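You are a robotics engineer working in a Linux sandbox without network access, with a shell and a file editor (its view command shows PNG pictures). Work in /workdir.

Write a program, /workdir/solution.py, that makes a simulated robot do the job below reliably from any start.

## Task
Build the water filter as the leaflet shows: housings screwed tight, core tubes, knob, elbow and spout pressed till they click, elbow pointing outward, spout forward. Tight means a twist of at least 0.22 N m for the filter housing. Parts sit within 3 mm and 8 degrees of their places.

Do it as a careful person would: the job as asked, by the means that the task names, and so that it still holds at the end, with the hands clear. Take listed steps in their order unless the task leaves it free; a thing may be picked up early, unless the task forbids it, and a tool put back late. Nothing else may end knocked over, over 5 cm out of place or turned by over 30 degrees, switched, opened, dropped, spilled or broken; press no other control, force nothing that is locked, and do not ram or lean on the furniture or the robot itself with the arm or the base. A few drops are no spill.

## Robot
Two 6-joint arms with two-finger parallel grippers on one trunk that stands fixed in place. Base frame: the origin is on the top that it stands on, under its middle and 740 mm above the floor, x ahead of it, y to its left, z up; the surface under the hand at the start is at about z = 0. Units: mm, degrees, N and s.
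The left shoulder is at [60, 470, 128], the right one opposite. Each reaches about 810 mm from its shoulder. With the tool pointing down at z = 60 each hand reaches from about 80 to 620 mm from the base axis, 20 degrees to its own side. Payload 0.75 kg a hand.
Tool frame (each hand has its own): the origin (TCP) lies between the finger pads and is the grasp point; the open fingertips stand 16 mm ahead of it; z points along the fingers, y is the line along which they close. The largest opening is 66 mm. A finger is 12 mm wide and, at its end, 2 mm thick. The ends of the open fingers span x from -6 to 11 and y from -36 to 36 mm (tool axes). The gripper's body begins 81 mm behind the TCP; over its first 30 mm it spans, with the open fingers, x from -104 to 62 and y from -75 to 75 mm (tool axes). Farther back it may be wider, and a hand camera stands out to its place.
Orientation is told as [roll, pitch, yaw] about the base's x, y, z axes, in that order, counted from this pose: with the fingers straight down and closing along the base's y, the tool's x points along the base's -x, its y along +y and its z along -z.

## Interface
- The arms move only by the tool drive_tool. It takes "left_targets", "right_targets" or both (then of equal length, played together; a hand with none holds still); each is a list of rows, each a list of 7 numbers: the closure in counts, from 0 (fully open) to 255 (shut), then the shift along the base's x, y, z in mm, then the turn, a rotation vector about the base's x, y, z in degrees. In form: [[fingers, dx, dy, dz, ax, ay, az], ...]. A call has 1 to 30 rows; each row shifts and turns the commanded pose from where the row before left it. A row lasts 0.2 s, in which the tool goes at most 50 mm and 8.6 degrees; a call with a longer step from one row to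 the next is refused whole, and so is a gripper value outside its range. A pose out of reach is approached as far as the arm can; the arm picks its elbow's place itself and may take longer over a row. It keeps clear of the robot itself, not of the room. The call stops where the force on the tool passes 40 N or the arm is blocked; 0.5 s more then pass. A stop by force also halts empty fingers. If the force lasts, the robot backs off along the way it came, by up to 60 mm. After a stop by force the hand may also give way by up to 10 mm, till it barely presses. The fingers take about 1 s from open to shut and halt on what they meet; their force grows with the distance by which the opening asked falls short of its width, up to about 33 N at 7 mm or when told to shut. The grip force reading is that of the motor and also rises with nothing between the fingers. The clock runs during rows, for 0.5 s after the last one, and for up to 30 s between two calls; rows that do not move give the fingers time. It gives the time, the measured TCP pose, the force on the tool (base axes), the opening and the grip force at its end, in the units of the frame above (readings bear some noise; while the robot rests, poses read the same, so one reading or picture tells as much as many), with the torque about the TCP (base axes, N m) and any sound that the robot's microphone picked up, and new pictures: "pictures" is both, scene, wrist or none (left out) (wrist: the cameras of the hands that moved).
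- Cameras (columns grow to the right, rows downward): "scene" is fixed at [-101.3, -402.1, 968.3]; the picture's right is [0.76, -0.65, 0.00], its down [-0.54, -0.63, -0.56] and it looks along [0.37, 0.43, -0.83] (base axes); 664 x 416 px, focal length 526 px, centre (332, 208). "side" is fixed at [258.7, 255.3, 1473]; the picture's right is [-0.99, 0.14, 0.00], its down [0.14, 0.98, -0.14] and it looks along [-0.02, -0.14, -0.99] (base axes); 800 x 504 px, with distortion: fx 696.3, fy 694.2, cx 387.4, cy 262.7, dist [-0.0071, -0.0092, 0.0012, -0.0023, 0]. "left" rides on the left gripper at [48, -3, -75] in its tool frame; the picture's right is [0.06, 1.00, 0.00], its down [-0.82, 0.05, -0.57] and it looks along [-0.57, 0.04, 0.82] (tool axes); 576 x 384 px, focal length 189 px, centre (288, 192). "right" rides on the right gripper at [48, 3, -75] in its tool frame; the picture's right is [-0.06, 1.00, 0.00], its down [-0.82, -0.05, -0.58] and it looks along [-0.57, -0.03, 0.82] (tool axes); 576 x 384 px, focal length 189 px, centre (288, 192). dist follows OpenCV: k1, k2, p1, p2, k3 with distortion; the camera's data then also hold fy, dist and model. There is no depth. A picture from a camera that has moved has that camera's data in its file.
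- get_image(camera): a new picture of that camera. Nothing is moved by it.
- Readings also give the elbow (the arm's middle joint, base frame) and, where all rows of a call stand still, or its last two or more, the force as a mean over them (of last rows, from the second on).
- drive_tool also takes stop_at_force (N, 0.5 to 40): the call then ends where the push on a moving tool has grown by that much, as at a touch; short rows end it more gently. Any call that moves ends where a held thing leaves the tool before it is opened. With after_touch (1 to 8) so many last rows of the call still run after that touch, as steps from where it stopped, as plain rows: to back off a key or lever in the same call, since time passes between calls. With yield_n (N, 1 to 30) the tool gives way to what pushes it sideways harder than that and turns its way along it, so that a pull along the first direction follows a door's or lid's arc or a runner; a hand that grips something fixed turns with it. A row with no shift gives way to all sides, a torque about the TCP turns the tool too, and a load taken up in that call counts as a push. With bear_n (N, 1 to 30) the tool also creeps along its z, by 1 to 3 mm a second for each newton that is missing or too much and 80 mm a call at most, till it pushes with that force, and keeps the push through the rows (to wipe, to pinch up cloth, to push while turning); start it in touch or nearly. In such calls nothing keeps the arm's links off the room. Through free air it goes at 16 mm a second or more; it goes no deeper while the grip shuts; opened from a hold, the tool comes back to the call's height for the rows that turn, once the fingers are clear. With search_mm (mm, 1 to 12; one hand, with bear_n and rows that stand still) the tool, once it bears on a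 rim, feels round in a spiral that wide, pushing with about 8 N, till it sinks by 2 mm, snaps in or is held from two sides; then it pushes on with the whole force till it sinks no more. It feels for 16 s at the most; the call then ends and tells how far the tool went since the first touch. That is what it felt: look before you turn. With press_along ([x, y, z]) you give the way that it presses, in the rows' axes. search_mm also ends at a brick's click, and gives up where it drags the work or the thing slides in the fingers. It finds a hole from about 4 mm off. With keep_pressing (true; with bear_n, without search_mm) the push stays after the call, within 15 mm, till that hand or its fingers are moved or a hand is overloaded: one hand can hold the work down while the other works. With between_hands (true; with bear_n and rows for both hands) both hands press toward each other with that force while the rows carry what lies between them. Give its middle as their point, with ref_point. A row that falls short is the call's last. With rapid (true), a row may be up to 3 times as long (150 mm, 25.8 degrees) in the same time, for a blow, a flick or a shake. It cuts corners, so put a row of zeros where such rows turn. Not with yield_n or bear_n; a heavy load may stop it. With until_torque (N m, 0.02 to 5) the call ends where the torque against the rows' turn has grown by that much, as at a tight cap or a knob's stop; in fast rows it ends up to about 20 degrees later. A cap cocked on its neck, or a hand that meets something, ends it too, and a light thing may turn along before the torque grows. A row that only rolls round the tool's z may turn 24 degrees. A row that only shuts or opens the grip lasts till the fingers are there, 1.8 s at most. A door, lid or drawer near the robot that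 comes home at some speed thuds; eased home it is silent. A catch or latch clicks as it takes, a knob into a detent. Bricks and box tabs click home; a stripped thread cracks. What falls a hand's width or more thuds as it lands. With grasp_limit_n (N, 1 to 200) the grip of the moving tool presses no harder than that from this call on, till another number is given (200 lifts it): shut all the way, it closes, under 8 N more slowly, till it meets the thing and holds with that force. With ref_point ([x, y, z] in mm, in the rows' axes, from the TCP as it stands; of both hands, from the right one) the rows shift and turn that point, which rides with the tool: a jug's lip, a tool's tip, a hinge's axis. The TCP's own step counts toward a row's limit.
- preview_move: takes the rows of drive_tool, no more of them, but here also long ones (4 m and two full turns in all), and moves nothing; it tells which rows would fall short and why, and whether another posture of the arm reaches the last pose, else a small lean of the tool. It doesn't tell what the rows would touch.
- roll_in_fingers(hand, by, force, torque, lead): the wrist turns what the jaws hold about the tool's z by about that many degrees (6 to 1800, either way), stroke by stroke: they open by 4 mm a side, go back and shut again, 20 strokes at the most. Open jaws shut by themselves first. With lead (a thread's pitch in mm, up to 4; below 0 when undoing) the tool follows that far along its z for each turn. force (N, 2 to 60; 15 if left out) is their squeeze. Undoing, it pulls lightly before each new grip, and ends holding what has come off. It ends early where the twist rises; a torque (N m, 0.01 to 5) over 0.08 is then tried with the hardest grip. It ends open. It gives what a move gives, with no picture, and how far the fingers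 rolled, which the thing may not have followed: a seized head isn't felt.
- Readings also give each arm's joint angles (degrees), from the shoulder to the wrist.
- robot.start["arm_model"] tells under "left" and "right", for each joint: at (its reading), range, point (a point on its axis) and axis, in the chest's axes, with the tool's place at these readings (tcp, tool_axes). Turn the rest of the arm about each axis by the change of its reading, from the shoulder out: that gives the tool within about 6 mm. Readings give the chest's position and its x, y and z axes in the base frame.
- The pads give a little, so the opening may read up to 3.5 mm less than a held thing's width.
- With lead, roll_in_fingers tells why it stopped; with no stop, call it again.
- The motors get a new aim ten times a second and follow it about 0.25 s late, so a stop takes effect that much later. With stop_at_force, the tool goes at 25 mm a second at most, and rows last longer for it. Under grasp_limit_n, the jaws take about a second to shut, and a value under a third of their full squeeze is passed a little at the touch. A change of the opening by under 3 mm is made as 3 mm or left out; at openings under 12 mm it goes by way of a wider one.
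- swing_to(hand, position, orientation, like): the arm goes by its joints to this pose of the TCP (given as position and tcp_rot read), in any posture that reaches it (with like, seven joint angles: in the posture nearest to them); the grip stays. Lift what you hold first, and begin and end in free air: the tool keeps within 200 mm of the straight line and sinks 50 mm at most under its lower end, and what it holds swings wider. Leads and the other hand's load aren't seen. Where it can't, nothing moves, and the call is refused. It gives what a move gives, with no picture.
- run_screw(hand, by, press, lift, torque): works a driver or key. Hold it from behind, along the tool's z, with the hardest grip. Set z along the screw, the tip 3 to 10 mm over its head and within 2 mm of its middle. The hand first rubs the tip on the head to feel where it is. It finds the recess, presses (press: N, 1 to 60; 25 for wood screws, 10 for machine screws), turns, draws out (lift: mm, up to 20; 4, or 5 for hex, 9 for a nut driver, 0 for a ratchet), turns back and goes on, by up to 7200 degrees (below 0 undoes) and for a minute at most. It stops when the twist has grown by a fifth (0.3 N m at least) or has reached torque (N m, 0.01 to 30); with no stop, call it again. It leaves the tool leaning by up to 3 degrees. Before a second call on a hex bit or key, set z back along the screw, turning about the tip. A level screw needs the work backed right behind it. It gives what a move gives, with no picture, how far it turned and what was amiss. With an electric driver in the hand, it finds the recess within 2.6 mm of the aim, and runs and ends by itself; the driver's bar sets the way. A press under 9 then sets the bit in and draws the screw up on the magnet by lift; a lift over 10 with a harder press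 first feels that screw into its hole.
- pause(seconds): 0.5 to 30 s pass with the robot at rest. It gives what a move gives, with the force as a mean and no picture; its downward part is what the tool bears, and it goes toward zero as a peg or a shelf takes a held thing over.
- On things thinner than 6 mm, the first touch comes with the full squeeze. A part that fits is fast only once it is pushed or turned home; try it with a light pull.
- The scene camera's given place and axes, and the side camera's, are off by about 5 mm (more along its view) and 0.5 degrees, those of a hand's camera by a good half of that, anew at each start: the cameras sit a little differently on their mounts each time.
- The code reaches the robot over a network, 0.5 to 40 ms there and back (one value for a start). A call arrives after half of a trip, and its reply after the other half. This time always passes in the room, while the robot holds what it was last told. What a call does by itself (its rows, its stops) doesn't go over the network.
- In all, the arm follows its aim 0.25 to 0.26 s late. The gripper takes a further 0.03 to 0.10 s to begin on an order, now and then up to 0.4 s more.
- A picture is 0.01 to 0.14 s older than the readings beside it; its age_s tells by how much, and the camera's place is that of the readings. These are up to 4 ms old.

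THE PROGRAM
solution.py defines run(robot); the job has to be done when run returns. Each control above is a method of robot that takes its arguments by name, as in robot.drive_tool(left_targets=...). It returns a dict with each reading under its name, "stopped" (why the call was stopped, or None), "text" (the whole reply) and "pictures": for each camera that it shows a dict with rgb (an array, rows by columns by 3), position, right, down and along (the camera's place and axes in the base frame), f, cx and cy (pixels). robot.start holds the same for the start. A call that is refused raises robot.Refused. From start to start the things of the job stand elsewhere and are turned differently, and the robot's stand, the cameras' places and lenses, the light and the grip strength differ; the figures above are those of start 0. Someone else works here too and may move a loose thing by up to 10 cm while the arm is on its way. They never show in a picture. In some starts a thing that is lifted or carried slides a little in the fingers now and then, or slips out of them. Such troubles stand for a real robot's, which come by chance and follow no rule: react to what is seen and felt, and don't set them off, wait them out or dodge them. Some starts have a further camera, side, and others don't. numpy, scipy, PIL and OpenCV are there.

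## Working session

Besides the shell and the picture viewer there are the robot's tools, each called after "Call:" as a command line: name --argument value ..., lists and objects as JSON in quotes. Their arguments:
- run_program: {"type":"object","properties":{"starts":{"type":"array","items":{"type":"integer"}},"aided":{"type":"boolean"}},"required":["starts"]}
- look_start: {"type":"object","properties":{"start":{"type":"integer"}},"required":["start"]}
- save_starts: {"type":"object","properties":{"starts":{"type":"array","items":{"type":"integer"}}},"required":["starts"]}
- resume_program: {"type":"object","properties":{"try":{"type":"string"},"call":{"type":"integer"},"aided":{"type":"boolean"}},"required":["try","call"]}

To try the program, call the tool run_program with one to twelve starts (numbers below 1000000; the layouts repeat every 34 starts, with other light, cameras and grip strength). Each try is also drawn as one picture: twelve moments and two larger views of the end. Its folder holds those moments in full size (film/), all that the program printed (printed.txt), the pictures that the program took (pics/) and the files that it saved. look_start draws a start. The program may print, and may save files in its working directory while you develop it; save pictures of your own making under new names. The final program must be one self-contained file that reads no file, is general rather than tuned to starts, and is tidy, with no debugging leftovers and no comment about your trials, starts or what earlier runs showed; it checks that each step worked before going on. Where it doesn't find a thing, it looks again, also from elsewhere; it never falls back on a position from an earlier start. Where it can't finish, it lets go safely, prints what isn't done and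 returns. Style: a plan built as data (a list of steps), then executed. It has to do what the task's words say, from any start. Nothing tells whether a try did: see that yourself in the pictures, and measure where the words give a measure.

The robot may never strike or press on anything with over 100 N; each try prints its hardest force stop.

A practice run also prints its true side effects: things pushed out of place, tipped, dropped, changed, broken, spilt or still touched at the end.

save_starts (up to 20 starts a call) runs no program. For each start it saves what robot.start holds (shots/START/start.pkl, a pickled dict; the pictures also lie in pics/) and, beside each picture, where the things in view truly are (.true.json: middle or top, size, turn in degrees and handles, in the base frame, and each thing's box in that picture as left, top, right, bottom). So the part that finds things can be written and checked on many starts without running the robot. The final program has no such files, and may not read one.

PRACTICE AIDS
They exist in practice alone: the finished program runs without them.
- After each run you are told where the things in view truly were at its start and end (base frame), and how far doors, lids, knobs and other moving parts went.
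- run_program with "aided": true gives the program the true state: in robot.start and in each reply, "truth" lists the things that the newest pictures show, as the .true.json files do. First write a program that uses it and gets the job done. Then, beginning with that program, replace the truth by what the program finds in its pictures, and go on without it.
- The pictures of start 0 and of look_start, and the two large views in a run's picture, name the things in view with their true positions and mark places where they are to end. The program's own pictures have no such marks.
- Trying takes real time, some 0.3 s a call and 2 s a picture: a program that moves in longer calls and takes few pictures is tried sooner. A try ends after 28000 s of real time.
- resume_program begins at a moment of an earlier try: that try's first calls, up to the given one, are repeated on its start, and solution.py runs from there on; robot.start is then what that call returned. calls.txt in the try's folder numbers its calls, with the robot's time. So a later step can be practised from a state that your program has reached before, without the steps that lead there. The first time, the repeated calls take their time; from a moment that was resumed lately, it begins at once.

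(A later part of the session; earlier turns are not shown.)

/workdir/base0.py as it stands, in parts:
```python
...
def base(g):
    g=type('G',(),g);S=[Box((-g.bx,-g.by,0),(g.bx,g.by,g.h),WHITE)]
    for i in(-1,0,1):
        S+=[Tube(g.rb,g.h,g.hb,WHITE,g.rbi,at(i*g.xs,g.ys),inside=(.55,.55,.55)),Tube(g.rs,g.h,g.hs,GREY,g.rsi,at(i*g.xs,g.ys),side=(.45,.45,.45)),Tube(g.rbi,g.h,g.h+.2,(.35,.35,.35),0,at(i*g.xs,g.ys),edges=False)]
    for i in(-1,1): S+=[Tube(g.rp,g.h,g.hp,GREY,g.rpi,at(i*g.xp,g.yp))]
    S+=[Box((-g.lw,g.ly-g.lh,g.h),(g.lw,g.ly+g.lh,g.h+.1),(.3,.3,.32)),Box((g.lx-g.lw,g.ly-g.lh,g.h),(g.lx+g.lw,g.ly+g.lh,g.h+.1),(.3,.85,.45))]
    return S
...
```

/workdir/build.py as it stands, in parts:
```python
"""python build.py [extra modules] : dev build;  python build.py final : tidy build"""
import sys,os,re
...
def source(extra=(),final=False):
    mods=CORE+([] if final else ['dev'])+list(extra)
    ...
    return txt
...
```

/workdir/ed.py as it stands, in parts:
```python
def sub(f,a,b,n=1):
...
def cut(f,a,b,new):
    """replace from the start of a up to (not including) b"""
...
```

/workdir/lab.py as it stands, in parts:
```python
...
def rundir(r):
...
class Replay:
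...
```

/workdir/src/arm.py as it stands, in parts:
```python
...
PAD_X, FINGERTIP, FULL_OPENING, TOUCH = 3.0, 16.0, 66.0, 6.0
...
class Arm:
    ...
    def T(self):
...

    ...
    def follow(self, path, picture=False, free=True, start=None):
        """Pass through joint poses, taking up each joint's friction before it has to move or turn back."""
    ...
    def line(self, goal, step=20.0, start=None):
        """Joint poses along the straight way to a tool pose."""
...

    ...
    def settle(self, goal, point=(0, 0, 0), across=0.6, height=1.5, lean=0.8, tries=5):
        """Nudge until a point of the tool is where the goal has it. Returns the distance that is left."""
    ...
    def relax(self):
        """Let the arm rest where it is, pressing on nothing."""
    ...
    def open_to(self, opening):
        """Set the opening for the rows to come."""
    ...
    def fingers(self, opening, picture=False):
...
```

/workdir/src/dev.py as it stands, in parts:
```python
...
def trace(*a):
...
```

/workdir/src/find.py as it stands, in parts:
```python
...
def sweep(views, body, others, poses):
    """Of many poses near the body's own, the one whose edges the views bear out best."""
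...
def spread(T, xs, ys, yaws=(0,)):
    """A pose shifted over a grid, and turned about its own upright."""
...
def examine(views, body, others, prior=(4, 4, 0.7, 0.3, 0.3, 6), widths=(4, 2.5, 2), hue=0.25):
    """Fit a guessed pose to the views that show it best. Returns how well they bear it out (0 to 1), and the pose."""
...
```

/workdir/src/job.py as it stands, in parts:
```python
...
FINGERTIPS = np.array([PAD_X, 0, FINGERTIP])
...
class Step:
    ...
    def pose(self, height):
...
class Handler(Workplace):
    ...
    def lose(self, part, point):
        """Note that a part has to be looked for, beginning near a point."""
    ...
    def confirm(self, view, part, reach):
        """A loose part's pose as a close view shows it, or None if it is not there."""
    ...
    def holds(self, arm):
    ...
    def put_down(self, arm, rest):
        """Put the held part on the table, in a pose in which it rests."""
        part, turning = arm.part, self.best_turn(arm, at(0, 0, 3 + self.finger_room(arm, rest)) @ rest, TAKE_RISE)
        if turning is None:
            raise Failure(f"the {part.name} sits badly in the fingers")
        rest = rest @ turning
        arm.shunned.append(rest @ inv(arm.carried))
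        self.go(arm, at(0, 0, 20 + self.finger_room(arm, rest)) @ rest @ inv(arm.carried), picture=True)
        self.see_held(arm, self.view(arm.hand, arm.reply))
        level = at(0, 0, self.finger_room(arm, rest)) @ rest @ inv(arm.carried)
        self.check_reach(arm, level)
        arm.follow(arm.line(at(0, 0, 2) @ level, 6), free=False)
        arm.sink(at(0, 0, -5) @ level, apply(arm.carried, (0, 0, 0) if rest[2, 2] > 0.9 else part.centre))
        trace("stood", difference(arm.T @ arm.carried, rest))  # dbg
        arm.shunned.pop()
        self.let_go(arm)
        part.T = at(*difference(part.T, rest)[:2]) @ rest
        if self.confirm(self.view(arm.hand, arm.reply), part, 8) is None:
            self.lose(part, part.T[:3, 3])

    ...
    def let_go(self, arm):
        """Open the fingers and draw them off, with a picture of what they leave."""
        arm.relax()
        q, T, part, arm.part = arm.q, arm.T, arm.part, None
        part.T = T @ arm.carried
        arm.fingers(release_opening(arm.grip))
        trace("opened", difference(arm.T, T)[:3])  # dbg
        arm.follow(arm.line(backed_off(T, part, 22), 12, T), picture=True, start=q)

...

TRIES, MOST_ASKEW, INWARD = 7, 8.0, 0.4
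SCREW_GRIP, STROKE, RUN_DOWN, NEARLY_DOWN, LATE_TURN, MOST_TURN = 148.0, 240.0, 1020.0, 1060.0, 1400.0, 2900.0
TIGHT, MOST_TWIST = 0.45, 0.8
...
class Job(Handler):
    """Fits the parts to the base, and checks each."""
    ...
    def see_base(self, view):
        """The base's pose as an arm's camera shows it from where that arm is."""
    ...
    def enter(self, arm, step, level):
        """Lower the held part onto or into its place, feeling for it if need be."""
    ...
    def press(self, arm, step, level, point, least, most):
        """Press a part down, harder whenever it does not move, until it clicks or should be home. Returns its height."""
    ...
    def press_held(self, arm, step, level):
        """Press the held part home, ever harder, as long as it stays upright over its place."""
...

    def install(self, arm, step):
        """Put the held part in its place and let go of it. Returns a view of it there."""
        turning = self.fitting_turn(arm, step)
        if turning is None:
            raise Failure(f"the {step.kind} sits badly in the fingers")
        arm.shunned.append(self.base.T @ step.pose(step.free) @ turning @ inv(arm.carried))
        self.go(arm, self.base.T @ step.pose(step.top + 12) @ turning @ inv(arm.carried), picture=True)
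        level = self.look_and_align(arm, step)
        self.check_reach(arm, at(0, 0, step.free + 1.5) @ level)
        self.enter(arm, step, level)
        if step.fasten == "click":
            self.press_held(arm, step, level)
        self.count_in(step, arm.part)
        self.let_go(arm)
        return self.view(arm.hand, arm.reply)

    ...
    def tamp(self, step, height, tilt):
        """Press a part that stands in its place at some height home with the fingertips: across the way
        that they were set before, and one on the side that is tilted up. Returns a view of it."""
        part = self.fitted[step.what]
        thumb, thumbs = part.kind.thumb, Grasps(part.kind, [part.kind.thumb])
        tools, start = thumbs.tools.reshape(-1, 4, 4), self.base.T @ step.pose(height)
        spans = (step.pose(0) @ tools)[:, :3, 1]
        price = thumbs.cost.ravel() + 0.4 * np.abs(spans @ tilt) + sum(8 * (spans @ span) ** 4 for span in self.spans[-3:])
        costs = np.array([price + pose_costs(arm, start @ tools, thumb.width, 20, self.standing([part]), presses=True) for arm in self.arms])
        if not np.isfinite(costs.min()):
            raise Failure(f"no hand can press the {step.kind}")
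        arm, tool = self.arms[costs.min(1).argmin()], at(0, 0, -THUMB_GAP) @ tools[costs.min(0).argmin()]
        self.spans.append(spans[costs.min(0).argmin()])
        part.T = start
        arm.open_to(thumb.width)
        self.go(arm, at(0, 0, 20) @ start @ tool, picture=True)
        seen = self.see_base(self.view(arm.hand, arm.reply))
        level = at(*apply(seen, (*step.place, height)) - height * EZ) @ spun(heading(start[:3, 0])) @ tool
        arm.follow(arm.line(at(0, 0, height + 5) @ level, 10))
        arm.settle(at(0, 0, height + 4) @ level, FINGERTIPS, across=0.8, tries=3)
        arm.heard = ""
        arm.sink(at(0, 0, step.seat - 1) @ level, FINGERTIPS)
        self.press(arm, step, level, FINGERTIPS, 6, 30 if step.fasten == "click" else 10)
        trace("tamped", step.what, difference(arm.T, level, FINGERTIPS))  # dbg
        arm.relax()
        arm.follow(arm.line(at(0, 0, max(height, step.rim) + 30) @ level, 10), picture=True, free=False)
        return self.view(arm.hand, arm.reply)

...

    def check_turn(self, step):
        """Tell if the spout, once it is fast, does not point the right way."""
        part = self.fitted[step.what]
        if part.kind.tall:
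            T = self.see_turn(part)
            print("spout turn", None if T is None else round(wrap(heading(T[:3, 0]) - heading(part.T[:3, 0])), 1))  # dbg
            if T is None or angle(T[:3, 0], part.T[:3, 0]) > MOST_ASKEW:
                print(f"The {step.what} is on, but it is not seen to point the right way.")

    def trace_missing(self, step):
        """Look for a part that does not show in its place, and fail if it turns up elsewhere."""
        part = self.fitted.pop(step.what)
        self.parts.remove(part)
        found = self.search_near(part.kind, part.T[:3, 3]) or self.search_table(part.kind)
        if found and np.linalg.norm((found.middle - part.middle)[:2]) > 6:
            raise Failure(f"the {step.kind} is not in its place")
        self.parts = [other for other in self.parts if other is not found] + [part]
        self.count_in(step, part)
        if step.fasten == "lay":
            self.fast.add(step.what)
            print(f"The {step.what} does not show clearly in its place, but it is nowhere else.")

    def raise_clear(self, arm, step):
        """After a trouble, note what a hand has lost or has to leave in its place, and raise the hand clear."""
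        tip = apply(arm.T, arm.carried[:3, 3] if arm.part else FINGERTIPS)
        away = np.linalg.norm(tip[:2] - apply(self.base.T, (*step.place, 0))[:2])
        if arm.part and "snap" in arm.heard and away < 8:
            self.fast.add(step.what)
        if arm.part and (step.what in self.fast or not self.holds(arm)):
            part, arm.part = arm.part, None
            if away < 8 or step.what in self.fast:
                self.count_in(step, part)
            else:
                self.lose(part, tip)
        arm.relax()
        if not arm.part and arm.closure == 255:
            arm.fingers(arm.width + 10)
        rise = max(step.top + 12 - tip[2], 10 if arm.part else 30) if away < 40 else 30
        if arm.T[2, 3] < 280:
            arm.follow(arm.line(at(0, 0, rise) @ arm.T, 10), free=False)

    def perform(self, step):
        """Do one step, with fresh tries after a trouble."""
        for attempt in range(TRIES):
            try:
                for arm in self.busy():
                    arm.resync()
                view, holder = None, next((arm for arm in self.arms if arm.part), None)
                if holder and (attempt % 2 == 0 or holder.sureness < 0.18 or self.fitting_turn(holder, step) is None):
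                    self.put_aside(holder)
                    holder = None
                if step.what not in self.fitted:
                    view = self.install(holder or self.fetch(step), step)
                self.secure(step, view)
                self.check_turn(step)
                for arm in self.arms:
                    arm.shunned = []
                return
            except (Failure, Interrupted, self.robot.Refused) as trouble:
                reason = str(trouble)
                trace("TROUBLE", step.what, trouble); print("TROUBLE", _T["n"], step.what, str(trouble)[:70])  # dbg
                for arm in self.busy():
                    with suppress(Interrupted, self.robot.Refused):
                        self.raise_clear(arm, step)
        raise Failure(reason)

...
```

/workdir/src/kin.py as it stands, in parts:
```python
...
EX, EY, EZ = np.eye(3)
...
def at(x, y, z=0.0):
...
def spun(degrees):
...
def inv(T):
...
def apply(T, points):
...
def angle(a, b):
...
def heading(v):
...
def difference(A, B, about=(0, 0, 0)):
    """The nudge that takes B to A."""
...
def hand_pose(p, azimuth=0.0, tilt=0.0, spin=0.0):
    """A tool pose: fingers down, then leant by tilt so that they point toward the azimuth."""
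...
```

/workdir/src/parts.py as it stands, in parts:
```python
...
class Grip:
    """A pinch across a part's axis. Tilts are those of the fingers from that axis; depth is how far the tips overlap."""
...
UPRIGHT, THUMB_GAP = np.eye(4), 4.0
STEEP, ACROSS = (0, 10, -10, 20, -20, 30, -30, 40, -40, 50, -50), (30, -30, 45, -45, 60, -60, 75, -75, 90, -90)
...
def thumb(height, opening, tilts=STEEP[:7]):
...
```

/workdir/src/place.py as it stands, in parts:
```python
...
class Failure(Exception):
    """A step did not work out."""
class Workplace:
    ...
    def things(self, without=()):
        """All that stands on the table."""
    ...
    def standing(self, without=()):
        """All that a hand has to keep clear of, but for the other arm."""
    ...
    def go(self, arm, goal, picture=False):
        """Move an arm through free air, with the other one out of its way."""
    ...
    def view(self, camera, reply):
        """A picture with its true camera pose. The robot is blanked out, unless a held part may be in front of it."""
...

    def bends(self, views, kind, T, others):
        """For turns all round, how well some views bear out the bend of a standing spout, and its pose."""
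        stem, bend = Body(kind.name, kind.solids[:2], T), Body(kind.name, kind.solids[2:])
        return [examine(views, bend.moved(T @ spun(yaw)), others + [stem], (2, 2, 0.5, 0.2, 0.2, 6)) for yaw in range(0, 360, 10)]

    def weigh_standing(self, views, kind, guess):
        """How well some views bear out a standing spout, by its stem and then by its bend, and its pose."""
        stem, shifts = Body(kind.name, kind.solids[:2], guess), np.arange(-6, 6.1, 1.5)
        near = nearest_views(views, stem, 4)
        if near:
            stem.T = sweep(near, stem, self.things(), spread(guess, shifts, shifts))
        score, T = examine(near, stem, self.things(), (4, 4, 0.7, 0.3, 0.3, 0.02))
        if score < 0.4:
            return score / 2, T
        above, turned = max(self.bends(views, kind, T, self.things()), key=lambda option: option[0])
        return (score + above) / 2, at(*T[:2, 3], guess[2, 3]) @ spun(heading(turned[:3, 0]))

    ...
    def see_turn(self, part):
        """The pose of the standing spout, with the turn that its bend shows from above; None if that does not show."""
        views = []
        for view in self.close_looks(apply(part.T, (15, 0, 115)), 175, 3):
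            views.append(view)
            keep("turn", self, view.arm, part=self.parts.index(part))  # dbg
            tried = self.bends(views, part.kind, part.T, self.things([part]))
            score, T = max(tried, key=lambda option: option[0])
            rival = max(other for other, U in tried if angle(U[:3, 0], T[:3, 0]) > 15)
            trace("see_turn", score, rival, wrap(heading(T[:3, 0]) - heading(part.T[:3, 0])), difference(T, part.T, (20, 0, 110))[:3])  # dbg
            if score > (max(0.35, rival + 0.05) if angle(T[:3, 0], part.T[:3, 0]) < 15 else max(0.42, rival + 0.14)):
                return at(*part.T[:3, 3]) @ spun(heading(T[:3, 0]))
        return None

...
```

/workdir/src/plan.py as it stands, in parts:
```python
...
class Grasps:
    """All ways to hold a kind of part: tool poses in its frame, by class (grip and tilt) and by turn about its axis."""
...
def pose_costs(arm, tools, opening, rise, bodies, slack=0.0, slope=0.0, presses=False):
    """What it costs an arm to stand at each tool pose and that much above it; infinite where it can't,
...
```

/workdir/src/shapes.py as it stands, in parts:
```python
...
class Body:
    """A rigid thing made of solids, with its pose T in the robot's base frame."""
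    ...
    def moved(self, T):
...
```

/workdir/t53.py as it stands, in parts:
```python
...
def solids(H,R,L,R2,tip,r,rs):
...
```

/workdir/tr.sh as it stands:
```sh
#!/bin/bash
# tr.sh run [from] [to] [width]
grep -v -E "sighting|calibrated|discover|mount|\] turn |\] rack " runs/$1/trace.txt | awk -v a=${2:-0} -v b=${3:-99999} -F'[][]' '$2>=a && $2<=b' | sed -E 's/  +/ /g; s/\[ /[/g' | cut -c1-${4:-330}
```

```bash
cd /workdir && grep -E "discover disc|disc" runs/021_start3/trace.txt | grep -v FITTED | cut -c1-200 | head -40; python - <<'E'
exec(open('lab.py').read())
j=Job(Replay(rundir('021_start3')));print([a.kin.shoulder for a in j.arms])
E
for s in 23 27 9 4 3 33 2 6 10 30 12 14; do grep -E "FITTED elbow|FITTED knob" runs/021_start$s/trace.txt | cut -c1-120|tr '\n' ' '; awk '/STEP spout/,0' runs/021_start$s/trace.txt | grep -E "rubbed|enter|snap" | cut -c1-60|tr '\n' ' '; echo; done
```

```text
[28] discover ring [(0.97, 470, 332, 19), (0.86, 281, 332, 18), (0.77, 376, 332, 19)] [0.97 0.86 0.77]
[28] discover tube [(1.19, 265, 245, 62), (1.16, 320, 245, 62), (1.15, 375, 244, 62)] [1.19 1.16 1.15]
[28] discover housing [(0.74, 536, -336, 29), (0.72, 300, -277, 29), (0.68, 176, -280, 28)] [0.74 0.72 0.68]
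[28] discover green cartridge [(0.88, 129, 0, 35)] [0.88]
[28] discover black cartridge [(0.88, 186, -90, 34)] [0.88]
[28] discover white cartridge [(0.78, 184, -359, 35)] [0.78]
[28] discover disc [(0.88, 438, -129, 3), (0.87, 435, 104, 3), (0.84, 124, 348, 1)] [0.88 0.87 0.84]
[28] discover valve [(0.86, 507, 149, 9)] [0.86]
[28] discover strainer [(0.59, 547, -248, 9)] [0.59 0.56 0.32 0.23]
[28] discover knob [(0.89, 380, -259, 8)] [0.89]
[28] discover elbow [(0.73, 574, 305, 13)] [0.73]
[28] discover spout [(0.8, 443, -15, 13), (0.21, 605, -276, 12)] [0.8  0.27 0.21 0.2  0.18 0.17 0.17 0.16]
[30] discover spout [(0.61, 440, -19, 12)] [0.61 0.59 0.24 0.22 0.18 0.15 0.13 0.12]
[100] discover tube [(1.11, 265, 245, 62)] [1.11]
[106] discover tube [(1.09, 320, 245, 62)] [1.09 0.95]
[208] STEP sediment top disc
[209] choose sediment top disc left 0.12 11 0 21 [434.94 104.28   1.29] None
[211] confirm disc 0.74 [-0.24 -0.28 -0.45 -0.02 -0.08  0.  ] [0.74 0.74] 
[212] confirm disc 0.65 [-0.22 -0.23 -0.33 -0.05 -0.13  0.  ] [0.65 0.65] 
[214] held disc 20.80  0.43 [-0.61  0.04  0.63  0.    0.11  0.  ] 0.43 [-0.6   0.06  1.39  0.04 -1.27  0.  ]
[215] held disc 20.80  0.51 [ 0.07 -0.01  0.09 -0.05 -0.18  0.  ] 0.52 [ 0.12  0.01  0.47 -0.07 -1.12  0.  ]
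[219] enter disc [ -0.02  -0.46 130.39   0.16   0.29   0.1 ]
[223] STEP carbon top disc
[224] choose carbon top disc right 0.37 11 10 3 [ 438.   -129.09    0.74] None
[226] confirm disc 0.79 [-0.52  0.17  0.08  0.05 -0.07 -0.  ] [0.79 0.79] 
[227] confirm disc 0.69 [-0.12 -0.18  0.09  0.08 -0.1  -0.  ] [0.69 0.69] 
[229] held disc 20.50  0.55 [-0.29 -0.07  0.3   0.01 -0.08 -0.  ] 0.55 [-0.28 -0.07  0.33  0.05 -0.26 -0.01]
[230] held disc 20.50  0.51 [ 0.2   0.11 -0.28 -0.05 -0.07  0.01] 0.52 [ 0.24  0.1  -0.31 -0.03 -0.6   0.  ]
[234] enter disc [  0.39  -0.96 128.55  -0.07   0.39   0.17]
[241] STEP mineral top disc
[244] choose mineral top disc left 4.90 11 -40 20 [124.47 348.26  -0.63] None
[245] confirm disc 0.00 [0. 0. 0. 0. 0. 0.] [0. 0.] 
[247] discover disc [] []
[249] discover disc [] []
[251] discover disc [] []
[252] discover disc [] []
[267] discover disc [] []
[267] TROUBLE mineral top disc no disc is to be seen
[282] discover disc [] []
[282] TROUBLE mineral top disc no disc is to be seen
[array([ 60., 470., 128.]), array([  60., -470.,  128.])]
[667] FITTED knob 0.81 [-0.35  0.04  2.29  1.   -0.19 -0.16] [0.79 0.79 0.81] [707] FITTED elbow 0.56 [ 0.59 -0.   -0.05 -0.64  0.   -0.72] [0.56 0.56] [737] enter spout [ 0.23 -0.36 51.66  0.1  -0.06 -0.2 ] [740] TOLD heard: snap [740] pressed 10 [-0.37  0.23 48.81 -0.28  0.56  0.52] [0.1, 
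[662] FITTED knob 0.81 [ 0.2   0.1   1.08 -0.17 -0.23  0.  ] [0.81 0.81 0.8 ] [683] FITTED elbow 0.57 [ 1.03 -0.75 -0.06  0.14 -0.32 -0.51] [0.56 0.57] [728] enter spout [-0.19 -0.01 50.32 -0.13 -0.14  0.31] [729] TOLD heard: snap [729] pressed 6 [-0.01  0.49 48.6  -0.08 -0.34  0.5 ] [6.1,  
[630] FITTED knob 0.83 [-0.57  0.06  2.57  0.4  -0.25 -0.01] [0.8  0.81 0.83] [649] FITTED elbow 0.52 [ 0.05 -0.37  0.46  0.1  -0.45 -1.47] [0.52 0.52] [683] enter spout [-0.77 -0.06 51.22 -0.24  0.42  0.01] [686] TOLD heard: snap [686] pressed 10 [-0.64  0.48 47.89 -0.25 -0.65  0.6 ] [4.6, 
[631] FITTED knob 0.82 [ 0.13 -0.11  1.24 -0.49  0.02  0.  ] [0.82 0.82 0.82] [647] FITTED elbow 0.48 [ 0.15 -0.65 -0.28 -0.1  -0.01  0.32] [0.48 0.47] [696] enter spout [ 0.14  0.48 51.02  0.09  0.29 -0.16] [699] TOLD heard: snap [699] pressed 10 [-0.13  0.37 47.3  -0.14 -0.37  0.02] [0.6, 
[716] FITTED knob 0.72 [-0.38  0.62  1.13  0.31  0.23 -0.  ] [0.72 0.72 0.72] [743] FITTED elbow 0.51 [ 0.54 -0.57 -0.03  0.01  0.39  2.31] [0.51 0.51] [823] enter spout [-0.1  -0.06 52.16 -0.56  0.18  0.31] [824] TOLD heard: snap [824] pressed 6 [-0.32  0.55 48.26 -0.32 -0.14  0.53] [5.9,  
[653] FITTED knob 0.68 [ 0.23  0.35  6.94 -0.09  0.06  0.  ] [0.67 0.67 0.68] [672] FITTED elbow 0.52 [ 0.08 -0.38  0.05  0.11 -0.34  0.24] [0.51 0.52] [794] enter spout [-0.07  0.81 51.25  0.   -0.27 -0.03] [797] TOLD heard: snap [797] pressed 10 [-0.18  1.01 48.32  0.09 -0.63  0.24] [6.5, 
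[658] FITTED knob 0.84 [ 0.07  0.66  1.35  0.35  0.79 -0.13] [0.81 0.81 0.84] [673] FITTED elbow 0.52 [ 0.04 -0.26  0.58  0.28 -0.23 -0.4 ] [0.52 0.52] [705] enter spout [-0.35  0.24 49.64 -0.38 -0.26  0.61] [706] TOLD heard: snap [706] pressed 6 [-0.41  0.32 48.05 -0.2  -0.45  0.58] [7.9,  
[676] FITTED knob 0.80 [ 0.01  0.32  0.52  0.22 -0.   -0.  ] [0.8 0.8 0.8] [697] FITTED elbow 0.55 [ 0.4  -0.31  0.11 -0.19 -0.13 -0.64] [0.53 0.55] [745] enter spout [ 0.08 -0.21 51.84 -0.04  0.02 -0.14] [748] TOLD heard: snap [748] pressed 10 [ 0.03  0.13 46.36  0.23 -0.58 -0.13] [11.2 
[596] FITTED knob 0.78 [-0.2  -0.1   1.9   0.2  -0.35 -0.08] [0.75 0.75 0.78] [612] FITTED elbow 0.57 [ 0.61 -0.35 -0.42  0.25  0.06 -0.99] [0.57 0.56] [659] enter spout [ 0.27  0.78 52.23 -0.17 -0.27 -0.33] [662] TOLD heard: snap [662] pressed 10 [ 0.02 -0.15 48.47 -0.27 -0.48  0.18] [0.8, 
[615] FITTED knob 0.80 [-0.21  0.01  2.24  0.72 -0.17  0.02] [0.8  0.8  0.37] [649] FITTED elbow 0.61 [ 0.77 -0.47 -0.45 -0.28 -0.17  0.84] [0.61 0.61] [679] enter spout [ 0.71 -0.52 51.46  0.31  0.64 -0.24] [685] TOLD heard: snap [685] pressed 18 [ 0.24 -0.73 50.25 -0.41  0.41  0.9 ] [7.6, 
[602] FITTED knob 0.81 [-0.52 -0.02  2.54  0.42 -0.08 -0.05] [0.77 0.78 0.81] [621] FITTED elbow 0.61 [ 0.05 -0.51  0.18 -0.02 -0.21  0.75] [0.59 0.61] [661] enter spout [ 0.28  0.14 50.98 -0.04 -0.09 -0.22] [664] TOLD heard: snap [664] pressed 10 [ 0.24  0.37 47.54  0.1  -0.52  0.41] [2.9, 
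[625] FITTED knob 0.71 [-0.43  0.74  0.27  0.7   0.22 -0.03] [0.71 0.7  0.69] [646] FITTED elbow 0.54 [ 0.21 -0.22  0.32  0.07 -0.24 -0.69] [0.54 0.53] [698] enter spout [-0.26  0.64 50.98 -0.07  0.18  0.85] [700] TOLD heard: snap [700] pressed 6 [ 0.25  0.69 47.95 -0.02 -0.45  0.28] [10.3, 
```

View /workdir/runs/021_start3/film.png

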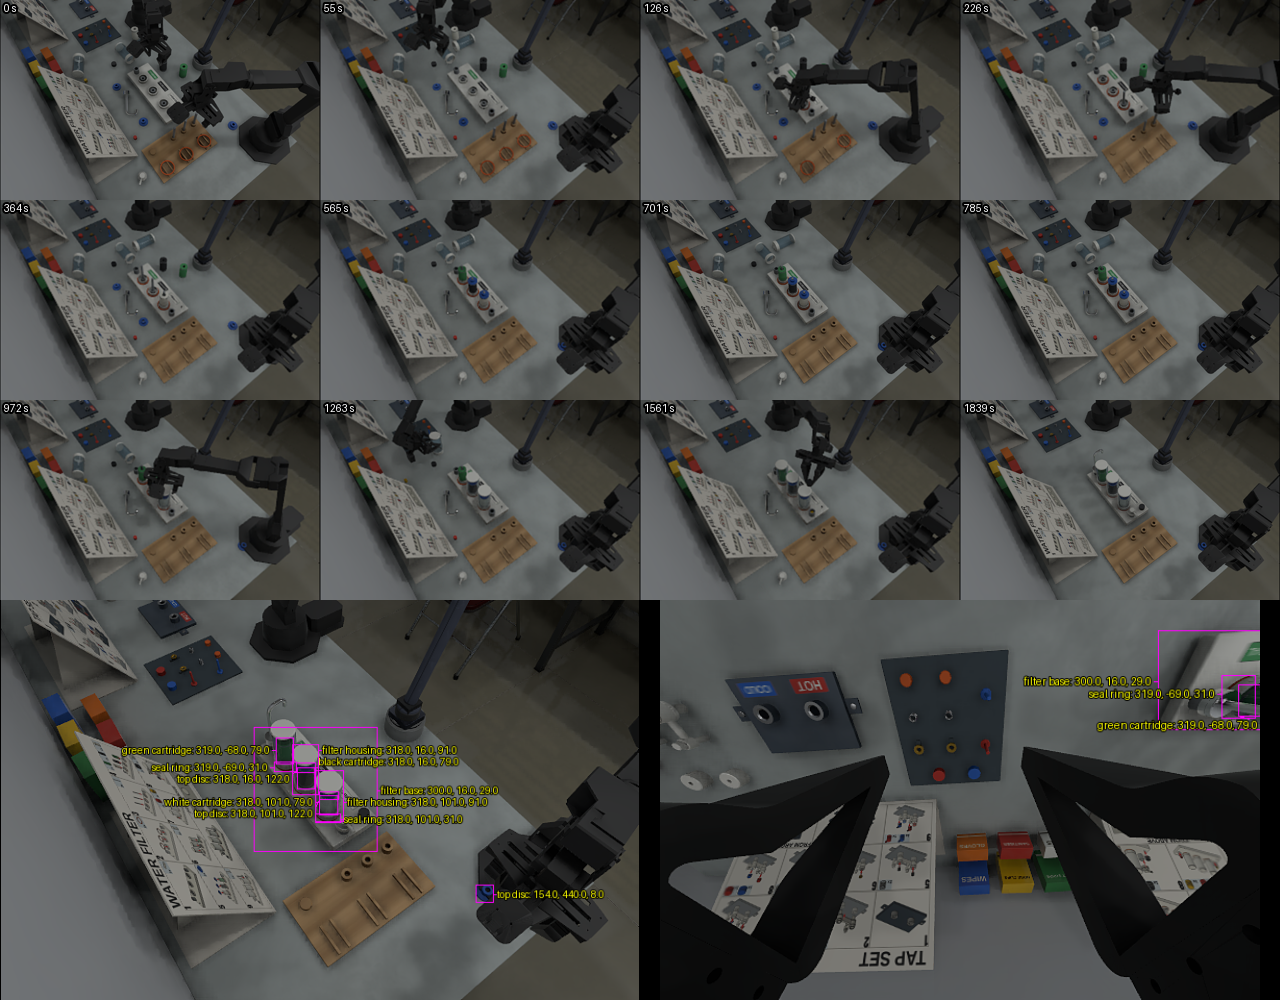

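```bash
cd /workdir && awk '/STEP knob/,/STEP elbow/' runs/021_start33/trace.txt | grep -v -E "settle|resync|route" | cut -c1-170; awk '/STEP spout/,0' runs/021_start33/trace.txt | grep -v -E "settle|sink|resync|route" | cut -c1-190 | head -60; grep "discover spout" runs/021_start33/trace.txt | head -4 | cut -c1-200
```

```text
[618] STEP knob
[619] choose knob right 3.69 9.50 -40 7 [ 501.53 -274.93   -0.15] None
[620] confirm knob 0.72 [-1.25  1.49  0.06  0.01  0.01  0.  ] [0.72 0.72] 
[621] confirm knob 0.55 [-0.01  0.42  0.13 -0.01 -0.01 -0.  ] [0.55 0.55] 
[623] gripped 25.10 22.80 [-1.62 -0.09 -0.2  -0.67  0.28  0.33]
[624] held knob 25.10  0.58 [ 0.28 -0.06  0.29  0.01  0.08  0.01] 0.61 [ 0.47  0.12 -0.21  0.01  2.15  0.01]
[626] held knob 25.10  0.47 [-0.08 -0.02 -0.01 -0.    0.05 -0.  ] 0.62 [-0.33 -0.01  1.28 -0.    4.88 -0.  ]
[626] base 148 179 [-0.94  2.23  0.74  0.44  0.5  -0.04]
[631] sink [-0.21  0.58  7.65  0.71  0.08  0.5 ] [0.8, 4.8, 3.8]
[632] sink [ 0.1  -0.07  6.96  0.59  0.01  0.57] [0.1, -2.3, 1.7]
[633] sink [0.04 0.07 4.59 0.58 0.22 0.92] [-0.1, 6.9, 2.5]
[634] sink [ 0.45 -0.25  4.1   0.52  0.19  1.05] [0.0, 2.0, 3.1]
[635] sink [0.26 0.25 3.63 0.92 0.38 0.92] [-0.3, 4.6, 4.6]
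[636] sink [-0.01  0.24  0.18  0.58  0.3   1.78] [-0.9, -8.9, 1.7]
[636] enter knob [-0.01  0.24 33.18  0.58  0.3   1.78]
[637] pressed 6 [-0.02 -0.15 32.2   0.48  0.97 -0.51] [-0.4, -9.9, 7.1] 
[638] pressed 10 [-0.31 -0.2  32.05  0.52  0.75  0.  ] [5.7, 22.2, 16.0] 
[639] pressed 14 [-0.55 -0.43 31.67  0.87  1.03 -0.22] [8.8, 22.5, 19.1] 
[640] held knob 25.10 SLID 0.36 [ 0.38 -0.08  0.16 -0.    0.03 -0.  ] 0.55 [ 0.33 -0.11  1.83 -0.01 10.57 -0.01]
[640] base 160 188 [-0.18 -0.32  1.35  0.23  0.05 -0.01]
[640] unclicked [ 2.45  1.37 30.61  5.96 -8.11 -0.3 ]
[640] TROUBLE knob the knob does not go on straight
[641] TOLD heard: snap
[644] held knob 25.10  0.55 [ 0.13  0.27 -0.8   0.01  0.04  0.  ] 0.57 [ 0.29  0.22 -1.66  0.   -2.68  0.  ]
[644] base 137 175 [-2.77 -1.33  2.81  1.06  0.42  1.14]
[646] TOLD stopped in row 2 (right hand): the force on the tool passed its limit at 40 N (the readings are from after the stop); the commanded pose is now the measured on
[646] TROUBLE knob stopped in row 2 (right hand): the force on the tool passed its limit at 40 N (the readings are from after the stop); the commanded pose is now the mea
[653] base 272 282 [ 0.05 -2.52  1.12  0.29  0.13  0.95]
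[653] FITTED knob 0.68 [ 0.23  0.35  6.94 -0.09  0.06  0.  ] [0.67 0.67 0.68]
[653] STEP elbow
[672] STEP spout
[688] discover spout [(0.3, 473, 185, 12)] [0.3  0.2  0.19 0.19 0.18 0.14 0.14 0.12]
[690] leaning 0.60 [  0.97   0.18  -0.18 427.46 175.69  28.72]
[690] discover spout [] [0.5  0.26 0.2  0.19 0.19 0.16 0.11 0.11]
[691] leaning 0.48 [  0.96   0.18  -0.2  423.11 174.36  30.98]
[691] discover spout [] [0.38 0.29 0.2  0.18 0.13 0.13 0.13 0.09]
[692] leaning 0.50 [  0.97   0.18  -0.18 422.26 174.9   29.56]
[692] leaning 0.27 [ -0.98   0.06  -0.17 469.2  171.1   28.83]
[692] discover spout [] [0.4  0.29 0.26 0.21 0.17 0.17 0.15 0.12]
[693] leaning 0.33 [ -0.83  -0.3   -0.46 521.21 196.47  68.62]
[693] discover spout [] [0.29 0.28 0.27 0.23 0.2  0.13 0.13 0.12]
[693] TROUBLE spout no spout is to be seen
[712] discover spout [(0.34, 472, 188, 19), (0.24, 396, 175, 11)] [0.34 0.24 0.21 0.19 0.18 0.17 0.16 0.15]
[714] leaning 0.43 [  0.97   0.19  -0.14 425.62 168.29  38.24]
[714] leaning 0.41 [ -1.     0.03  -0.06 452.06 179.7   21.21]
[714] discover spout [] [0.33 0.31 0.26 0.2  0.19 0.19 0.17 0.14]
[715] leaning 0.38 [  0.95   0.2   -0.25 423.39 167.14  45.64]
[715] leaning 0.33 [ -0.98   0.19   0.09 450.6  168.19   9.45]
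[715] discover spout [] [0.28 0.25 0.23 0.19 0.17 0.13 0.12 0.12]
[716] leaning 0.50 [  0.96   0.17  -0.21 423.97 175.74  31.99]
[716] discover spout [] [0.41 0.4  0.29 0.18 0.17 0.17 0.12 0.11]
[717] leaning 0.37 [  0.86   0.34  -0.37 429.78 160.31  48.94]
[717] leaning 0.35 [ -0.99   0.07  -0.12 450.37 177.25  32.45]
[717] discover spout [] [0.27 0.25 0.25 0.21 0.16 0.16 0.14 0.13]
[719] leaning 0.41 [  0.97   0.21  -0.12 412.47 171.22  28.62]
[719] leaning 0.29 [ -0.96   0.22  -0.17 451.76 169.26  25.04]
[719] discover spout [] [0.31 0.19 0.19 0.18 0.16 0.12 0.11 0.1 ]
[721] leaning 0.52 [  0.95   0.2   -0.24 424.04 173.66  34.27]
[721] discover spout [] [0.42 0.32 0.18 0.18 0.16 0.15 0.08 0.08]
[722] leaning 0.39 [  0.92   0.38  -0.06 432.96 161.3   19.51]
[722] leaning 0.44 [  0.19  -0.93  -0.31 522.07 231.7   46.54]
[722] discover spout [] [0.34 0.29 0.28 0.17 0.17 0.15 0.13 0.1 ]
[723] leaning 0.48 [  0.94   0.16  -0.31 422.21 176.17  40.5 ]
[723] leaning 0.37 [  0.35  -0.93  -0.1  510.12 232.48  25.7 ]
[723] discover spout [] [0.38 0.35 0.27 0.22 0.21 0.17 0.16 0.14]
[723] TROUBLE spout no spout is to be seen
[741] discover spout [(0.28, 473, 185, 12)] [0.28 0.17 0.16 0.14 0.12 0.11 0.1  0.09]
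[743] leaning 0.54 [  0.94   0.21  -0.27 426.01 173.63  34.37]
[743] leaning 0.38 [  0.28  -0.8    0.54 516.71 224.15   9.19]
[743] discover spout [] [0.44 0.32 0.28 0.21 0.19 0.19 0.19 0.17]
[744] leaning 0.54 [  0.98   0.17  -0.14 421.17 175.16  28.17]
[744] leaning 0.32 [ -0.98   0.15  -0.15 462.26 167.9   21.72]
[744] discover spout [] [0.44 0.44 0.22 0.22 0.22 0.17 0.16 0.13]
[745] leaning 0.55 [  0.96   0.18  -0.2  426.07 175.71  31.06]
[745] leaning 0.27 [ -0.98   0.08  -0.2  463.5  171.93  28.62]
[745] discover spout [(0.45, 480, 192, 22)] [0.45 0.37 0.25 0.19 0.18 0.17 0.14 0.14]
[745] choose spout left 22.54 45 -90 6 [426.07 175.71  32.87] [  -0.18    0.96   -0.2   151.1  -143.63   24.87]
[746] confirm spout 0.75 [ 4.62  1.06 -2.72  0.78  1.2  -0.13] [0.75 0.53] leans
[747] confirm spout 0.50 [-0.11  0.32 -1.24  1.19 -1.52  0.15] [0.5  0.47] leans
[750] gripped 8.90 23.50 [ 0.33 -0.5   0.79 -0.39  0.27 -0.04]
[751] held spout 8.90  0.44 [-0.15  0.61  0.72  0.    0.18 -0.31] 0.55 [ 0.43  0.73 -0.63 -0.02  4.13 -0.98]
[752] held spout 8.90  0.46 [0.13 0.01 0.19 0.   0.92 0.07] 0.51 [-0.28 -0.38 -1.78  0.01  5.12  0.16]
[757] stood [ 0.35 -2.11  0.08 -0.68 -0.12  0.44]
[759] opened [ 0.23 -1.11  0.55]
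[760] confirm spout 0.63 [-0.56 -0.58 -1.32  0.63 -1.18 -0.23] [0.63 0.62] leans
[760] choose spout right 14.39 55 60 18 [ 150.19 -147.08   24.6 ] [  0.   0.   1. 210. -45.   0.]
[762] confirm spout 0.79 [ 0.09 -1.28 -1.25  2.67 -0.11  0.28] [0.79 0.79] leans
[763] confirm spout 0.67 [-0.28  0.63 -0.98 -0.05  0.   -0.33] [0.67 0.67] 
[765] gripped 8.90 23.40 [ 1.02 -0.95 -0.55 -0.11 -0.05 -0.31]
[766] held spout 8.90  0.64 [ 0.14 -0.33  0.34 -0.09  0.29  0.15] 0.65 [ 0.1  -0.38  0.57 -0.13  0.52  0.22]
[28] discover spout [(0.35, 473, 188, 19)] [0.35 0.19 0.19 0.18 0.18 0.17 0.15 0.15]
[31] discover spout [] [0.35 0.31 0.25 0.22 0.18 0.18 0.17 0.16]
[32] discover spout [] [0.43 0.4  0.26 0.17 0.17 0.16 0.13 0.12]
[33] discover spout [] [0.41 0.38 0.23 0.22 0.16 0.15 0.15 0.11]
```

```bash
cd /workdir && ./tr.sh 021_start27 695 716 170 | grep -v -E "settle|resync"; echo; ./tr.sh 021_start3 760 784 170 | grep -v -E "settle|resync"; echo; ./tr.sh 021_start6 128 150 150 | grep -v -E "settle|resync"
```

```text
[696] opened [0.19 -1.63 0.32]
[697] confirm spout 0.61 [-0.35 -0.94 0.32 -0.13 0.01 -2.07] [0.61 0.61] 
[697] choose spout right 13.93 70 60 18 [169.49 -117.75 18.22] [0. 0. 1. 225. 90. 0.]
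[698] route 53 19 93 0
[699] confirm spout 0.74 [0.23 1.4 -0.06 0.06 -0.01 1.62] [0.74 0.73] 
[700] confirm spout 0.71 [-0.06 0.34 0.59 0.24 -0.06 -0. ] [0.71 0.7 ] 
[701] gripped 8.70 33.10 [-0.29 0.12 -0.78 0.09 0.21 0.19]
[702] held spout 8.70 0.62 [-0.13 -0.42 -0.88 -0.11 -0. 0.18] 0.62 [-1.32 -0.18 1.22 -0.02 1.81 0.03]
[702] route 69 19 149 0
[703] held spout 8.70 0.58 [0.09 0.29 -0.22 0.1 0.1 -0.17] 0.58 [-1.37 0.3 0.75 0.03 2.48 -0.06]
[705] sink [-0.15 0.53 5.73 0.03 -0.2 0.05] [-0.6, -4.1, 6.0]
[706] sink [0.04 0.71 5.74 -0.07 -0.4 0.08] [1.0, -20.0, 6.3]
[707] sink [0.31 0.86 5.74 -0.02 -0.5 0.16] [0.3, -13.2, 7.1]
[707] stood [0.31 0.86 0.74 -0.02 -0.5 0.16]
[709] opened [0.21 0.3 0.09]
[710] TROUBLE spout a pose was out of reach
[715] see_turn 0.59 0.27 -0.86 [1.29 -1.99 -0.05]
[715] choose spout right 2.35 11 30 21 [225.5 90.79 0.74] None

[761] opened [-0. -0.1 0.1]
[762] confirm spout 0.55 [-8.29 -4.54 -0.91 -0.05 -0.07 0. ] [0.55 0.54] 
[763] see_turn 0.50 0.22 -7.17 [4.89 0.16 -0. ]
[763] choose spout right 2.21 11 30 21 [156.88 174.87 0. ] None
[766] confirm spout 0.57 [4.68 0.86 -0.14 0.06 0.13 -0. ] [0.57 0.3 ] 
[767] confirm spout 0.63 [0.84 2.63 0.85 0.09 -0.34 -0. ] [0.63 0.56] 
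[769] gripped 33.90 32.60 [-0.64 -0.28 -0.17 -0.61 0.49 -0.92]
[770] held spout 31.40 0.26 [-1.02 -0.67 0.09 -0.13 -0.41 0.08] 0.28 [7.06 0.07 3.18 -0.85 -18.65 0.34]
[770] route 212 19 251 0
[771] TOLD stopped in row 5 (right hand): the held thing left the tool; the commanded pose is now the measured one
[771] TROUBLE spout stopped in row 5 (right hand): the held thing left the tool; the commanded pose is now the measured one
[779] leaning 0.60 [0.14 0.98 -0.14 118.68 177.44 17.55]
[779] leaning 0.36 [-0.98 -0.07 -0.18 339.37 366.87 30.66]
[779] choose spout left 16.35 55 60 6 [117.81 170.48 18.19] [0. 0. 1. 165. 150. 0.]
[780] TROUBLE spout a pose was out of reach
[783] choose spout left 19.08 70 90 6 [117.81 170.48 18.19] [0.37 -0.92 -0.12 119.84 204.56 18.19]
[784] confirm spout 0.71 [0.82 7.73 0.09 -0.03 0. -0.01] [0.71 0.61] 
[784] choose spout left 19.02 70 90 6 [118.62 178.21 18.19] [0.37 -0.92 -0.12 119.85 219.56 18.19]

[128] sink [0.49 -2.02 6.7 -0.28 -0.38 0.53] [3.7, -6.4, 2.7]
[129] sink [0.11 -2.19 5.87 -0.18 -0.53 0.32] [5.1, -8.6, 3.4]
[130] sink [-0.1 -1.96 5.45 -0.17 -0.53 0.52] [5.0, -9.2, 1.4]
[131] sink [0.13 -2.74 5.38 -0.54 -0.89 0.41] [6.5, -14.2, 7.6]
[132] rubbed 2.50 [-0.96 -0.55 44.29 -0.18 -0.66 0.78]
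[133] sink [-0.88 -0.87 5.86 -0.21 -0.8 0.73] [-3.1, 6.6, 6.9]
[134] sink [-1. -1.42 5.83 -0.27 -0.85 1.04] [-6.4, 14.3, 4.6]
[135] sink [-0.94 -1.63 5.81 -0.32 -0.64 0.65] [-5.1, 9.7, 7.0]
[137] rubbed 4.50 [-2.99 -1.15 36.26 0.43 0.06 0.75]
[137] enter tube [-2.99 -1.15 36.26 0.43 0.06 0.75]
[139] sink [-0.94 -4.04 6.93 -0.36 -0.57 0.76] [3.3, -8.8, 3.0]
[140] sink [-1.08 -4.01 6.92 -0.45 -0.29 0.44] [2.0, -5.1, 7.3]
[141] pressed 6 [-2.38 -2. 36.2 0.04 0.04 0.3 ] [1.8, -3.7, 16.4] 
[142] held tube 8.60 SLID 0.30 [0.44 -0.77 0.18 0.01 -0.12 -0. ] 0.54 [0.71 -0.13 -2.11 -0.33 -13.48 0.12]
[142] base 517 643 [0.17 -0.67 0.09 -0.33 -0.38 0.12]
[142] unclicked [5.45 -13.1 39.69 -11.11 -7.55 0.79]
[142] TROUBLE mineral core tube the tube does not go on straight
[146] held tube 8.60 0.45 [-1.93 -0.12 -0.94 -0.23 0.36 0.03] 0.43 [-2.25 -0.14 -0.77 -0.24 0.67 0.04]
[146] base 608 759 [-0.54 0.55 0.85 0.08 -0.17 -0.31]
```

```bash
cd /workdir && cp -r src old/src_021 && python - <<'E'
from ed import *
# squaring the spout
sub('job','''        self.enter(arm, step, level)
        if step.fasten == "click":
            self.press_held(arm, step, level)
''','''        self.enter(arm, step, level)
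        if arm.part.kind.tall and "snap" not in arm.heard:
            arm = self.square(arm, step)
        elif step.fasten == "click":
            self.press_held(arm, step, level)
''')
sub('job','''    def install(self, arm, step):''','''    def hover(self, step, part, height, tools, opening, rise, price=0.0):
        """Bring a hand over a part that stands in its place at some height, for the easiest of some tool poses in its frame.
        Returns the arm, which pose it is, and where the hand's camera says that pose would be with the part at height 0."""
        part.T = self.base.T @ step.pose(height)
        costs = np.array([price + pose_costs(arm, part.T @ tools, opening, rise, self.standing([part]), presses=True) for arm in self.arms])
        if not np.isfinite(costs.min()):
            raise Failure(f"no hand can press the {step.kind}")
        arm, best = self.arms[costs.min(1).argmin()], costs.min(0).argmin()
        trace("hover", arm.hand, costs.min(), int(best))  # dbg
        arm.open_to(opening)
        self.go(arm, at(0, 0, rise) @ part.T @ tools[best], picture=True)
        seen = self.see_base(self.view(arm.hand, arm.reply))
        place = at(*apply(seen, (*step.place, height)) - height * EZ) @ spun(heading(seen[:3, 0]) + step.pointing)
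        return arm, best, place @ tools[best]

    def square(self, arm, step):
        """Take the spout, which is loose on its port, anew by its bend: the flat fingers turn it just the right way,
        which can't be done once it has clicked. Then press it home. Returns the arm that holds it."""
        part = arm.part
        self.let_go(arm)
        tools = np.array([hand_pose((BEND_AHEAD, 0, BEND.height), facing, tilt) @ at(-PAD_X, 0, BEND.depth - FINGERTIP)
                          for facing in (0, 180) for tilt in BEND.tilts])
        arm, best, level = self.hover(step, part, step.free, tools, FULL_OPENING, 40)
        arm.follow(arm.line(at(0, 0, step.free) @ level, 8))
        arm.settle(at(0, 0, step.free) @ level, across=0.8, lean=0.6, tries=4)
        arm.heard, arm.grip = "", BEND
        arm.fingers(0)
        trace("squared", arm.width, difference(arm.T, level), arm.reply[arm.hand + "_contact_force"], arm.reply[arm.hand + "_wrist_torque"])  # dbg
        if not self.holds(arm) or abs(difference(arm.T, level)[5]) > 4:
            raise Failure("the spout does not point the right way")
        arm.part, arm.carried, arm.pinch = part, inv(tools[best]), tools[best, :3, 3]
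        self.press(arm, step, level, np.zeros(3), 6, 26)
        return arm

    def install(self, arm, step):''')
cut('job','''        thumb, thumbs = part.kind.thumb''','''        arm.follow(arm.line(at(0, 0, height + 5) @ level, 10))''','''        thumbs = Grasps(part.kind, [part.kind.thumb])
        tools = thumbs.tools.reshape(-1, 4, 4)
        spans = (step.pose(0) @ tools)[:, :3, 1]
        price = thumbs.cost.ravel() + 0.4 * np.abs(spans @ tilt) + sum(8 * (spans @ span) ** 4 for span in self.spans[-3:])
        arm, best, level = self.hover(step, part, height, tools, part.kind.thumb.width, 20 - THUMB_GAP, price)
        level = at(0, 0, -THUMB_GAP) @ level
        self.spans.append(spans[best])
''')
cut('job','''    def check_turn(self, step):''','''    def trace_missing(self, step):''','')
sub('job',"                self.check_turn(step)\n","")
sub('job',"TRIES, MOST_ASKEW, INWARD = 7, 8.0, 0.4\n","TRIES, INWARD = 7, 0.4\nBEND, BEND_AHEAD = Grip(112, 9.5, 12, STEEP[:9]), 10.0\n")
sub('job','''        tip = apply(arm.T, arm.carried[:3, 3] if arm.part else FINGERTIPS)
''','''        arm.relax()
        tip = apply(arm.T, arm.carried[:3, 3] if arm.part else FINGERTIPS)
''')
sub('job','''        arm.relax()
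        if not arm.part and arm.closure == 255:''','''        if not arm.part and arm.closure == 255:''')
sub('job','''        if self.confirm(self.view(arm.hand, arm.reply), part, 8) is None:
            self.lose(part, part.T[:3, 3])''','''        if not (part.kind.tall and rest[2, 2] > 0.9) and self.confirm(self.view(arm.hand, arm.reply), part, 8) is None:
            self.lose(part, part.T[:3, 3])''')
cut('place','''    def bends(self''','''    def weigh_standing''','''    def bends(self, views, kind, T, others, reach=0.0):
        """For turns all round, how well some views bear out the bend of a spout that stands within reach of T, and its pose."""
        bend, others = Body(kind.name, kind.solids[2:]), others + [Body(kind.name, kind.solids[:2], T)]
        guesses, shifts = [T @ spun(yaw) for yaw in range(0, 360, 10)], np.arange(-reach, reach + 0.1, 1.5)
        if reach:
            guesses = [sweep(views, bend.moved(guess), others, spread(guess, shifts, shifts, (-3, 0, 3))) for guess in guesses]
        return [examine(views, bend.moved(guess), others, (2, 2, 0.5, 0.2, 0.2, 6)) for guess in guesses]

''')
sub('place',"tried = self.bends(views, part.kind, part.T, self.things([part]))","tried = self.bends(views, part.kind, part.T, self.things([part]), 6.0)")
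sub('place',"if angle(U[:3, 0], T[:3, 0]) > 15)","if angle(U[:3, 0], T[:3, 0]) > 30)")
sub('place',"if angle(T[:3, 0], part.T[:3, 0]) < 15 else","if angle(T[:3, 0], part.T[:3, 0]) < 30 else")
E
sed -n '/def tamp/,/def screw/p' src/job.py; cat ed.py; python - <<'E'
import json,glob
print(json.load(open(glob.glob('/workdir/shots/0/pics/*scene*.true.json')[0])).__repr__()[:700])
E
```

```text
    def tamp(self, step, height, tilt):
        """Press a part that stands in its place at some height home with the fingertips: across the way
        that they were set before, and one on the side that is tilted up. Returns a view of it."""
        part = self.fitted[step.what]
        thumbs = Grasps(part.kind, [part.kind.thumb])
        tools = thumbs.tools.reshape(-1, 4, 4)
        spans = (step.pose(0) @ tools)[:, :3, 1]
        price = thumbs.cost.ravel() + 0.4 * np.abs(spans @ tilt) + sum(8 * (spans @ span) ** 4 for span in self.spans[-3:])
        arm, best, level = self.hover(step, part, height, tools, part.kind.thumb.width, 20 - THUMB_GAP, price)
        level = at(0, 0, -THUMB_GAP) @ level
        self.spans.append(spans[best])
        arm.follow(arm.line(at(0, 0, height + 5) @ level, 10))
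        arm.settle(at(0, 0, height + 4) @ level, FINGERTIPS, across=0.8, tries=3)
        arm.heard = ""
        arm.sink(at(0, 0, step.seat - 1) @ level, FINGERTIPS)
        self.press(arm, step, level, FINGERTIPS, 6, 30 if step.fasten == "click" else 10)
        trace("tamped", step.what, difference(arm.T, level, FINGERTIPS))  # dbg
        arm.relax()
        arm.follow(arm.line(at(0, 0, max(height, step.rim) + 30) @ level, 10), picture=True, free=False)
        return self.view(arm.hand, arm.reply)

    def screw(self, step):
def sub(f,a,b,n=1):
    f=f if '/' in f else f'src/{f}.py'
    s=open(f).read(); assert s.count(a)>=1,(f,a); assert n==0 or s.count(a)==1,('multiple',f,a); open(f,'w').write(s.replace(a,b))
def cut(f,a,b,new):
    """replace from the start of a up to (not including) b"""
    f=f if '/' in f else f'src/{f}.py'
    s=open(f).read(); assert s.count(a)==1,(f,a,s.count(a)); i=s.index(a); k=len(s) if b is None else s.index(b,i+len(a)); open(f,'w').write(s[:i]+new+s[k:])
{'time_s': 0.0, 'things': [{'name': 'filter base', 'centre': [308.0, 10.0, 29.0], 'size': [330.0, 125.0, 58.0], 'yaw': -90.0, 'tilt': 0, 'foot_top_z': [0.0, 58.0], 'box': [280, 166, 419, 306]}, {'name': 'seal ring', 'centre': [205.0, 358.0, 19.0], 'size': [58.0, 58.0, 5.0], 'yaw': -80.0, 'tilt': 0, 'foot_top_z': [16.0, 21.0], 'box': [204, 147, 230, 168]}, {'name': 'white cartridge', 'centre': [268.0, -252.0, 35.0], 'size': [37.0, 37.0, 70.0], 'yaw': 70.0, 'tilt': 0, 'foot_top_z': [0.0, 70.0]}, {'name': 'top disc', 'centre': [431.0, -78.0, 8.0], 'size': [42.0, 42.0, 16.0], 'yaw': -8.0, 'tilt': 0, 'foot_top_z': [0.0, 16.0]}, {'name': 'seal ring', 'centre': [298.0, 375.0, 19.0], 'size': [58.0, 
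```

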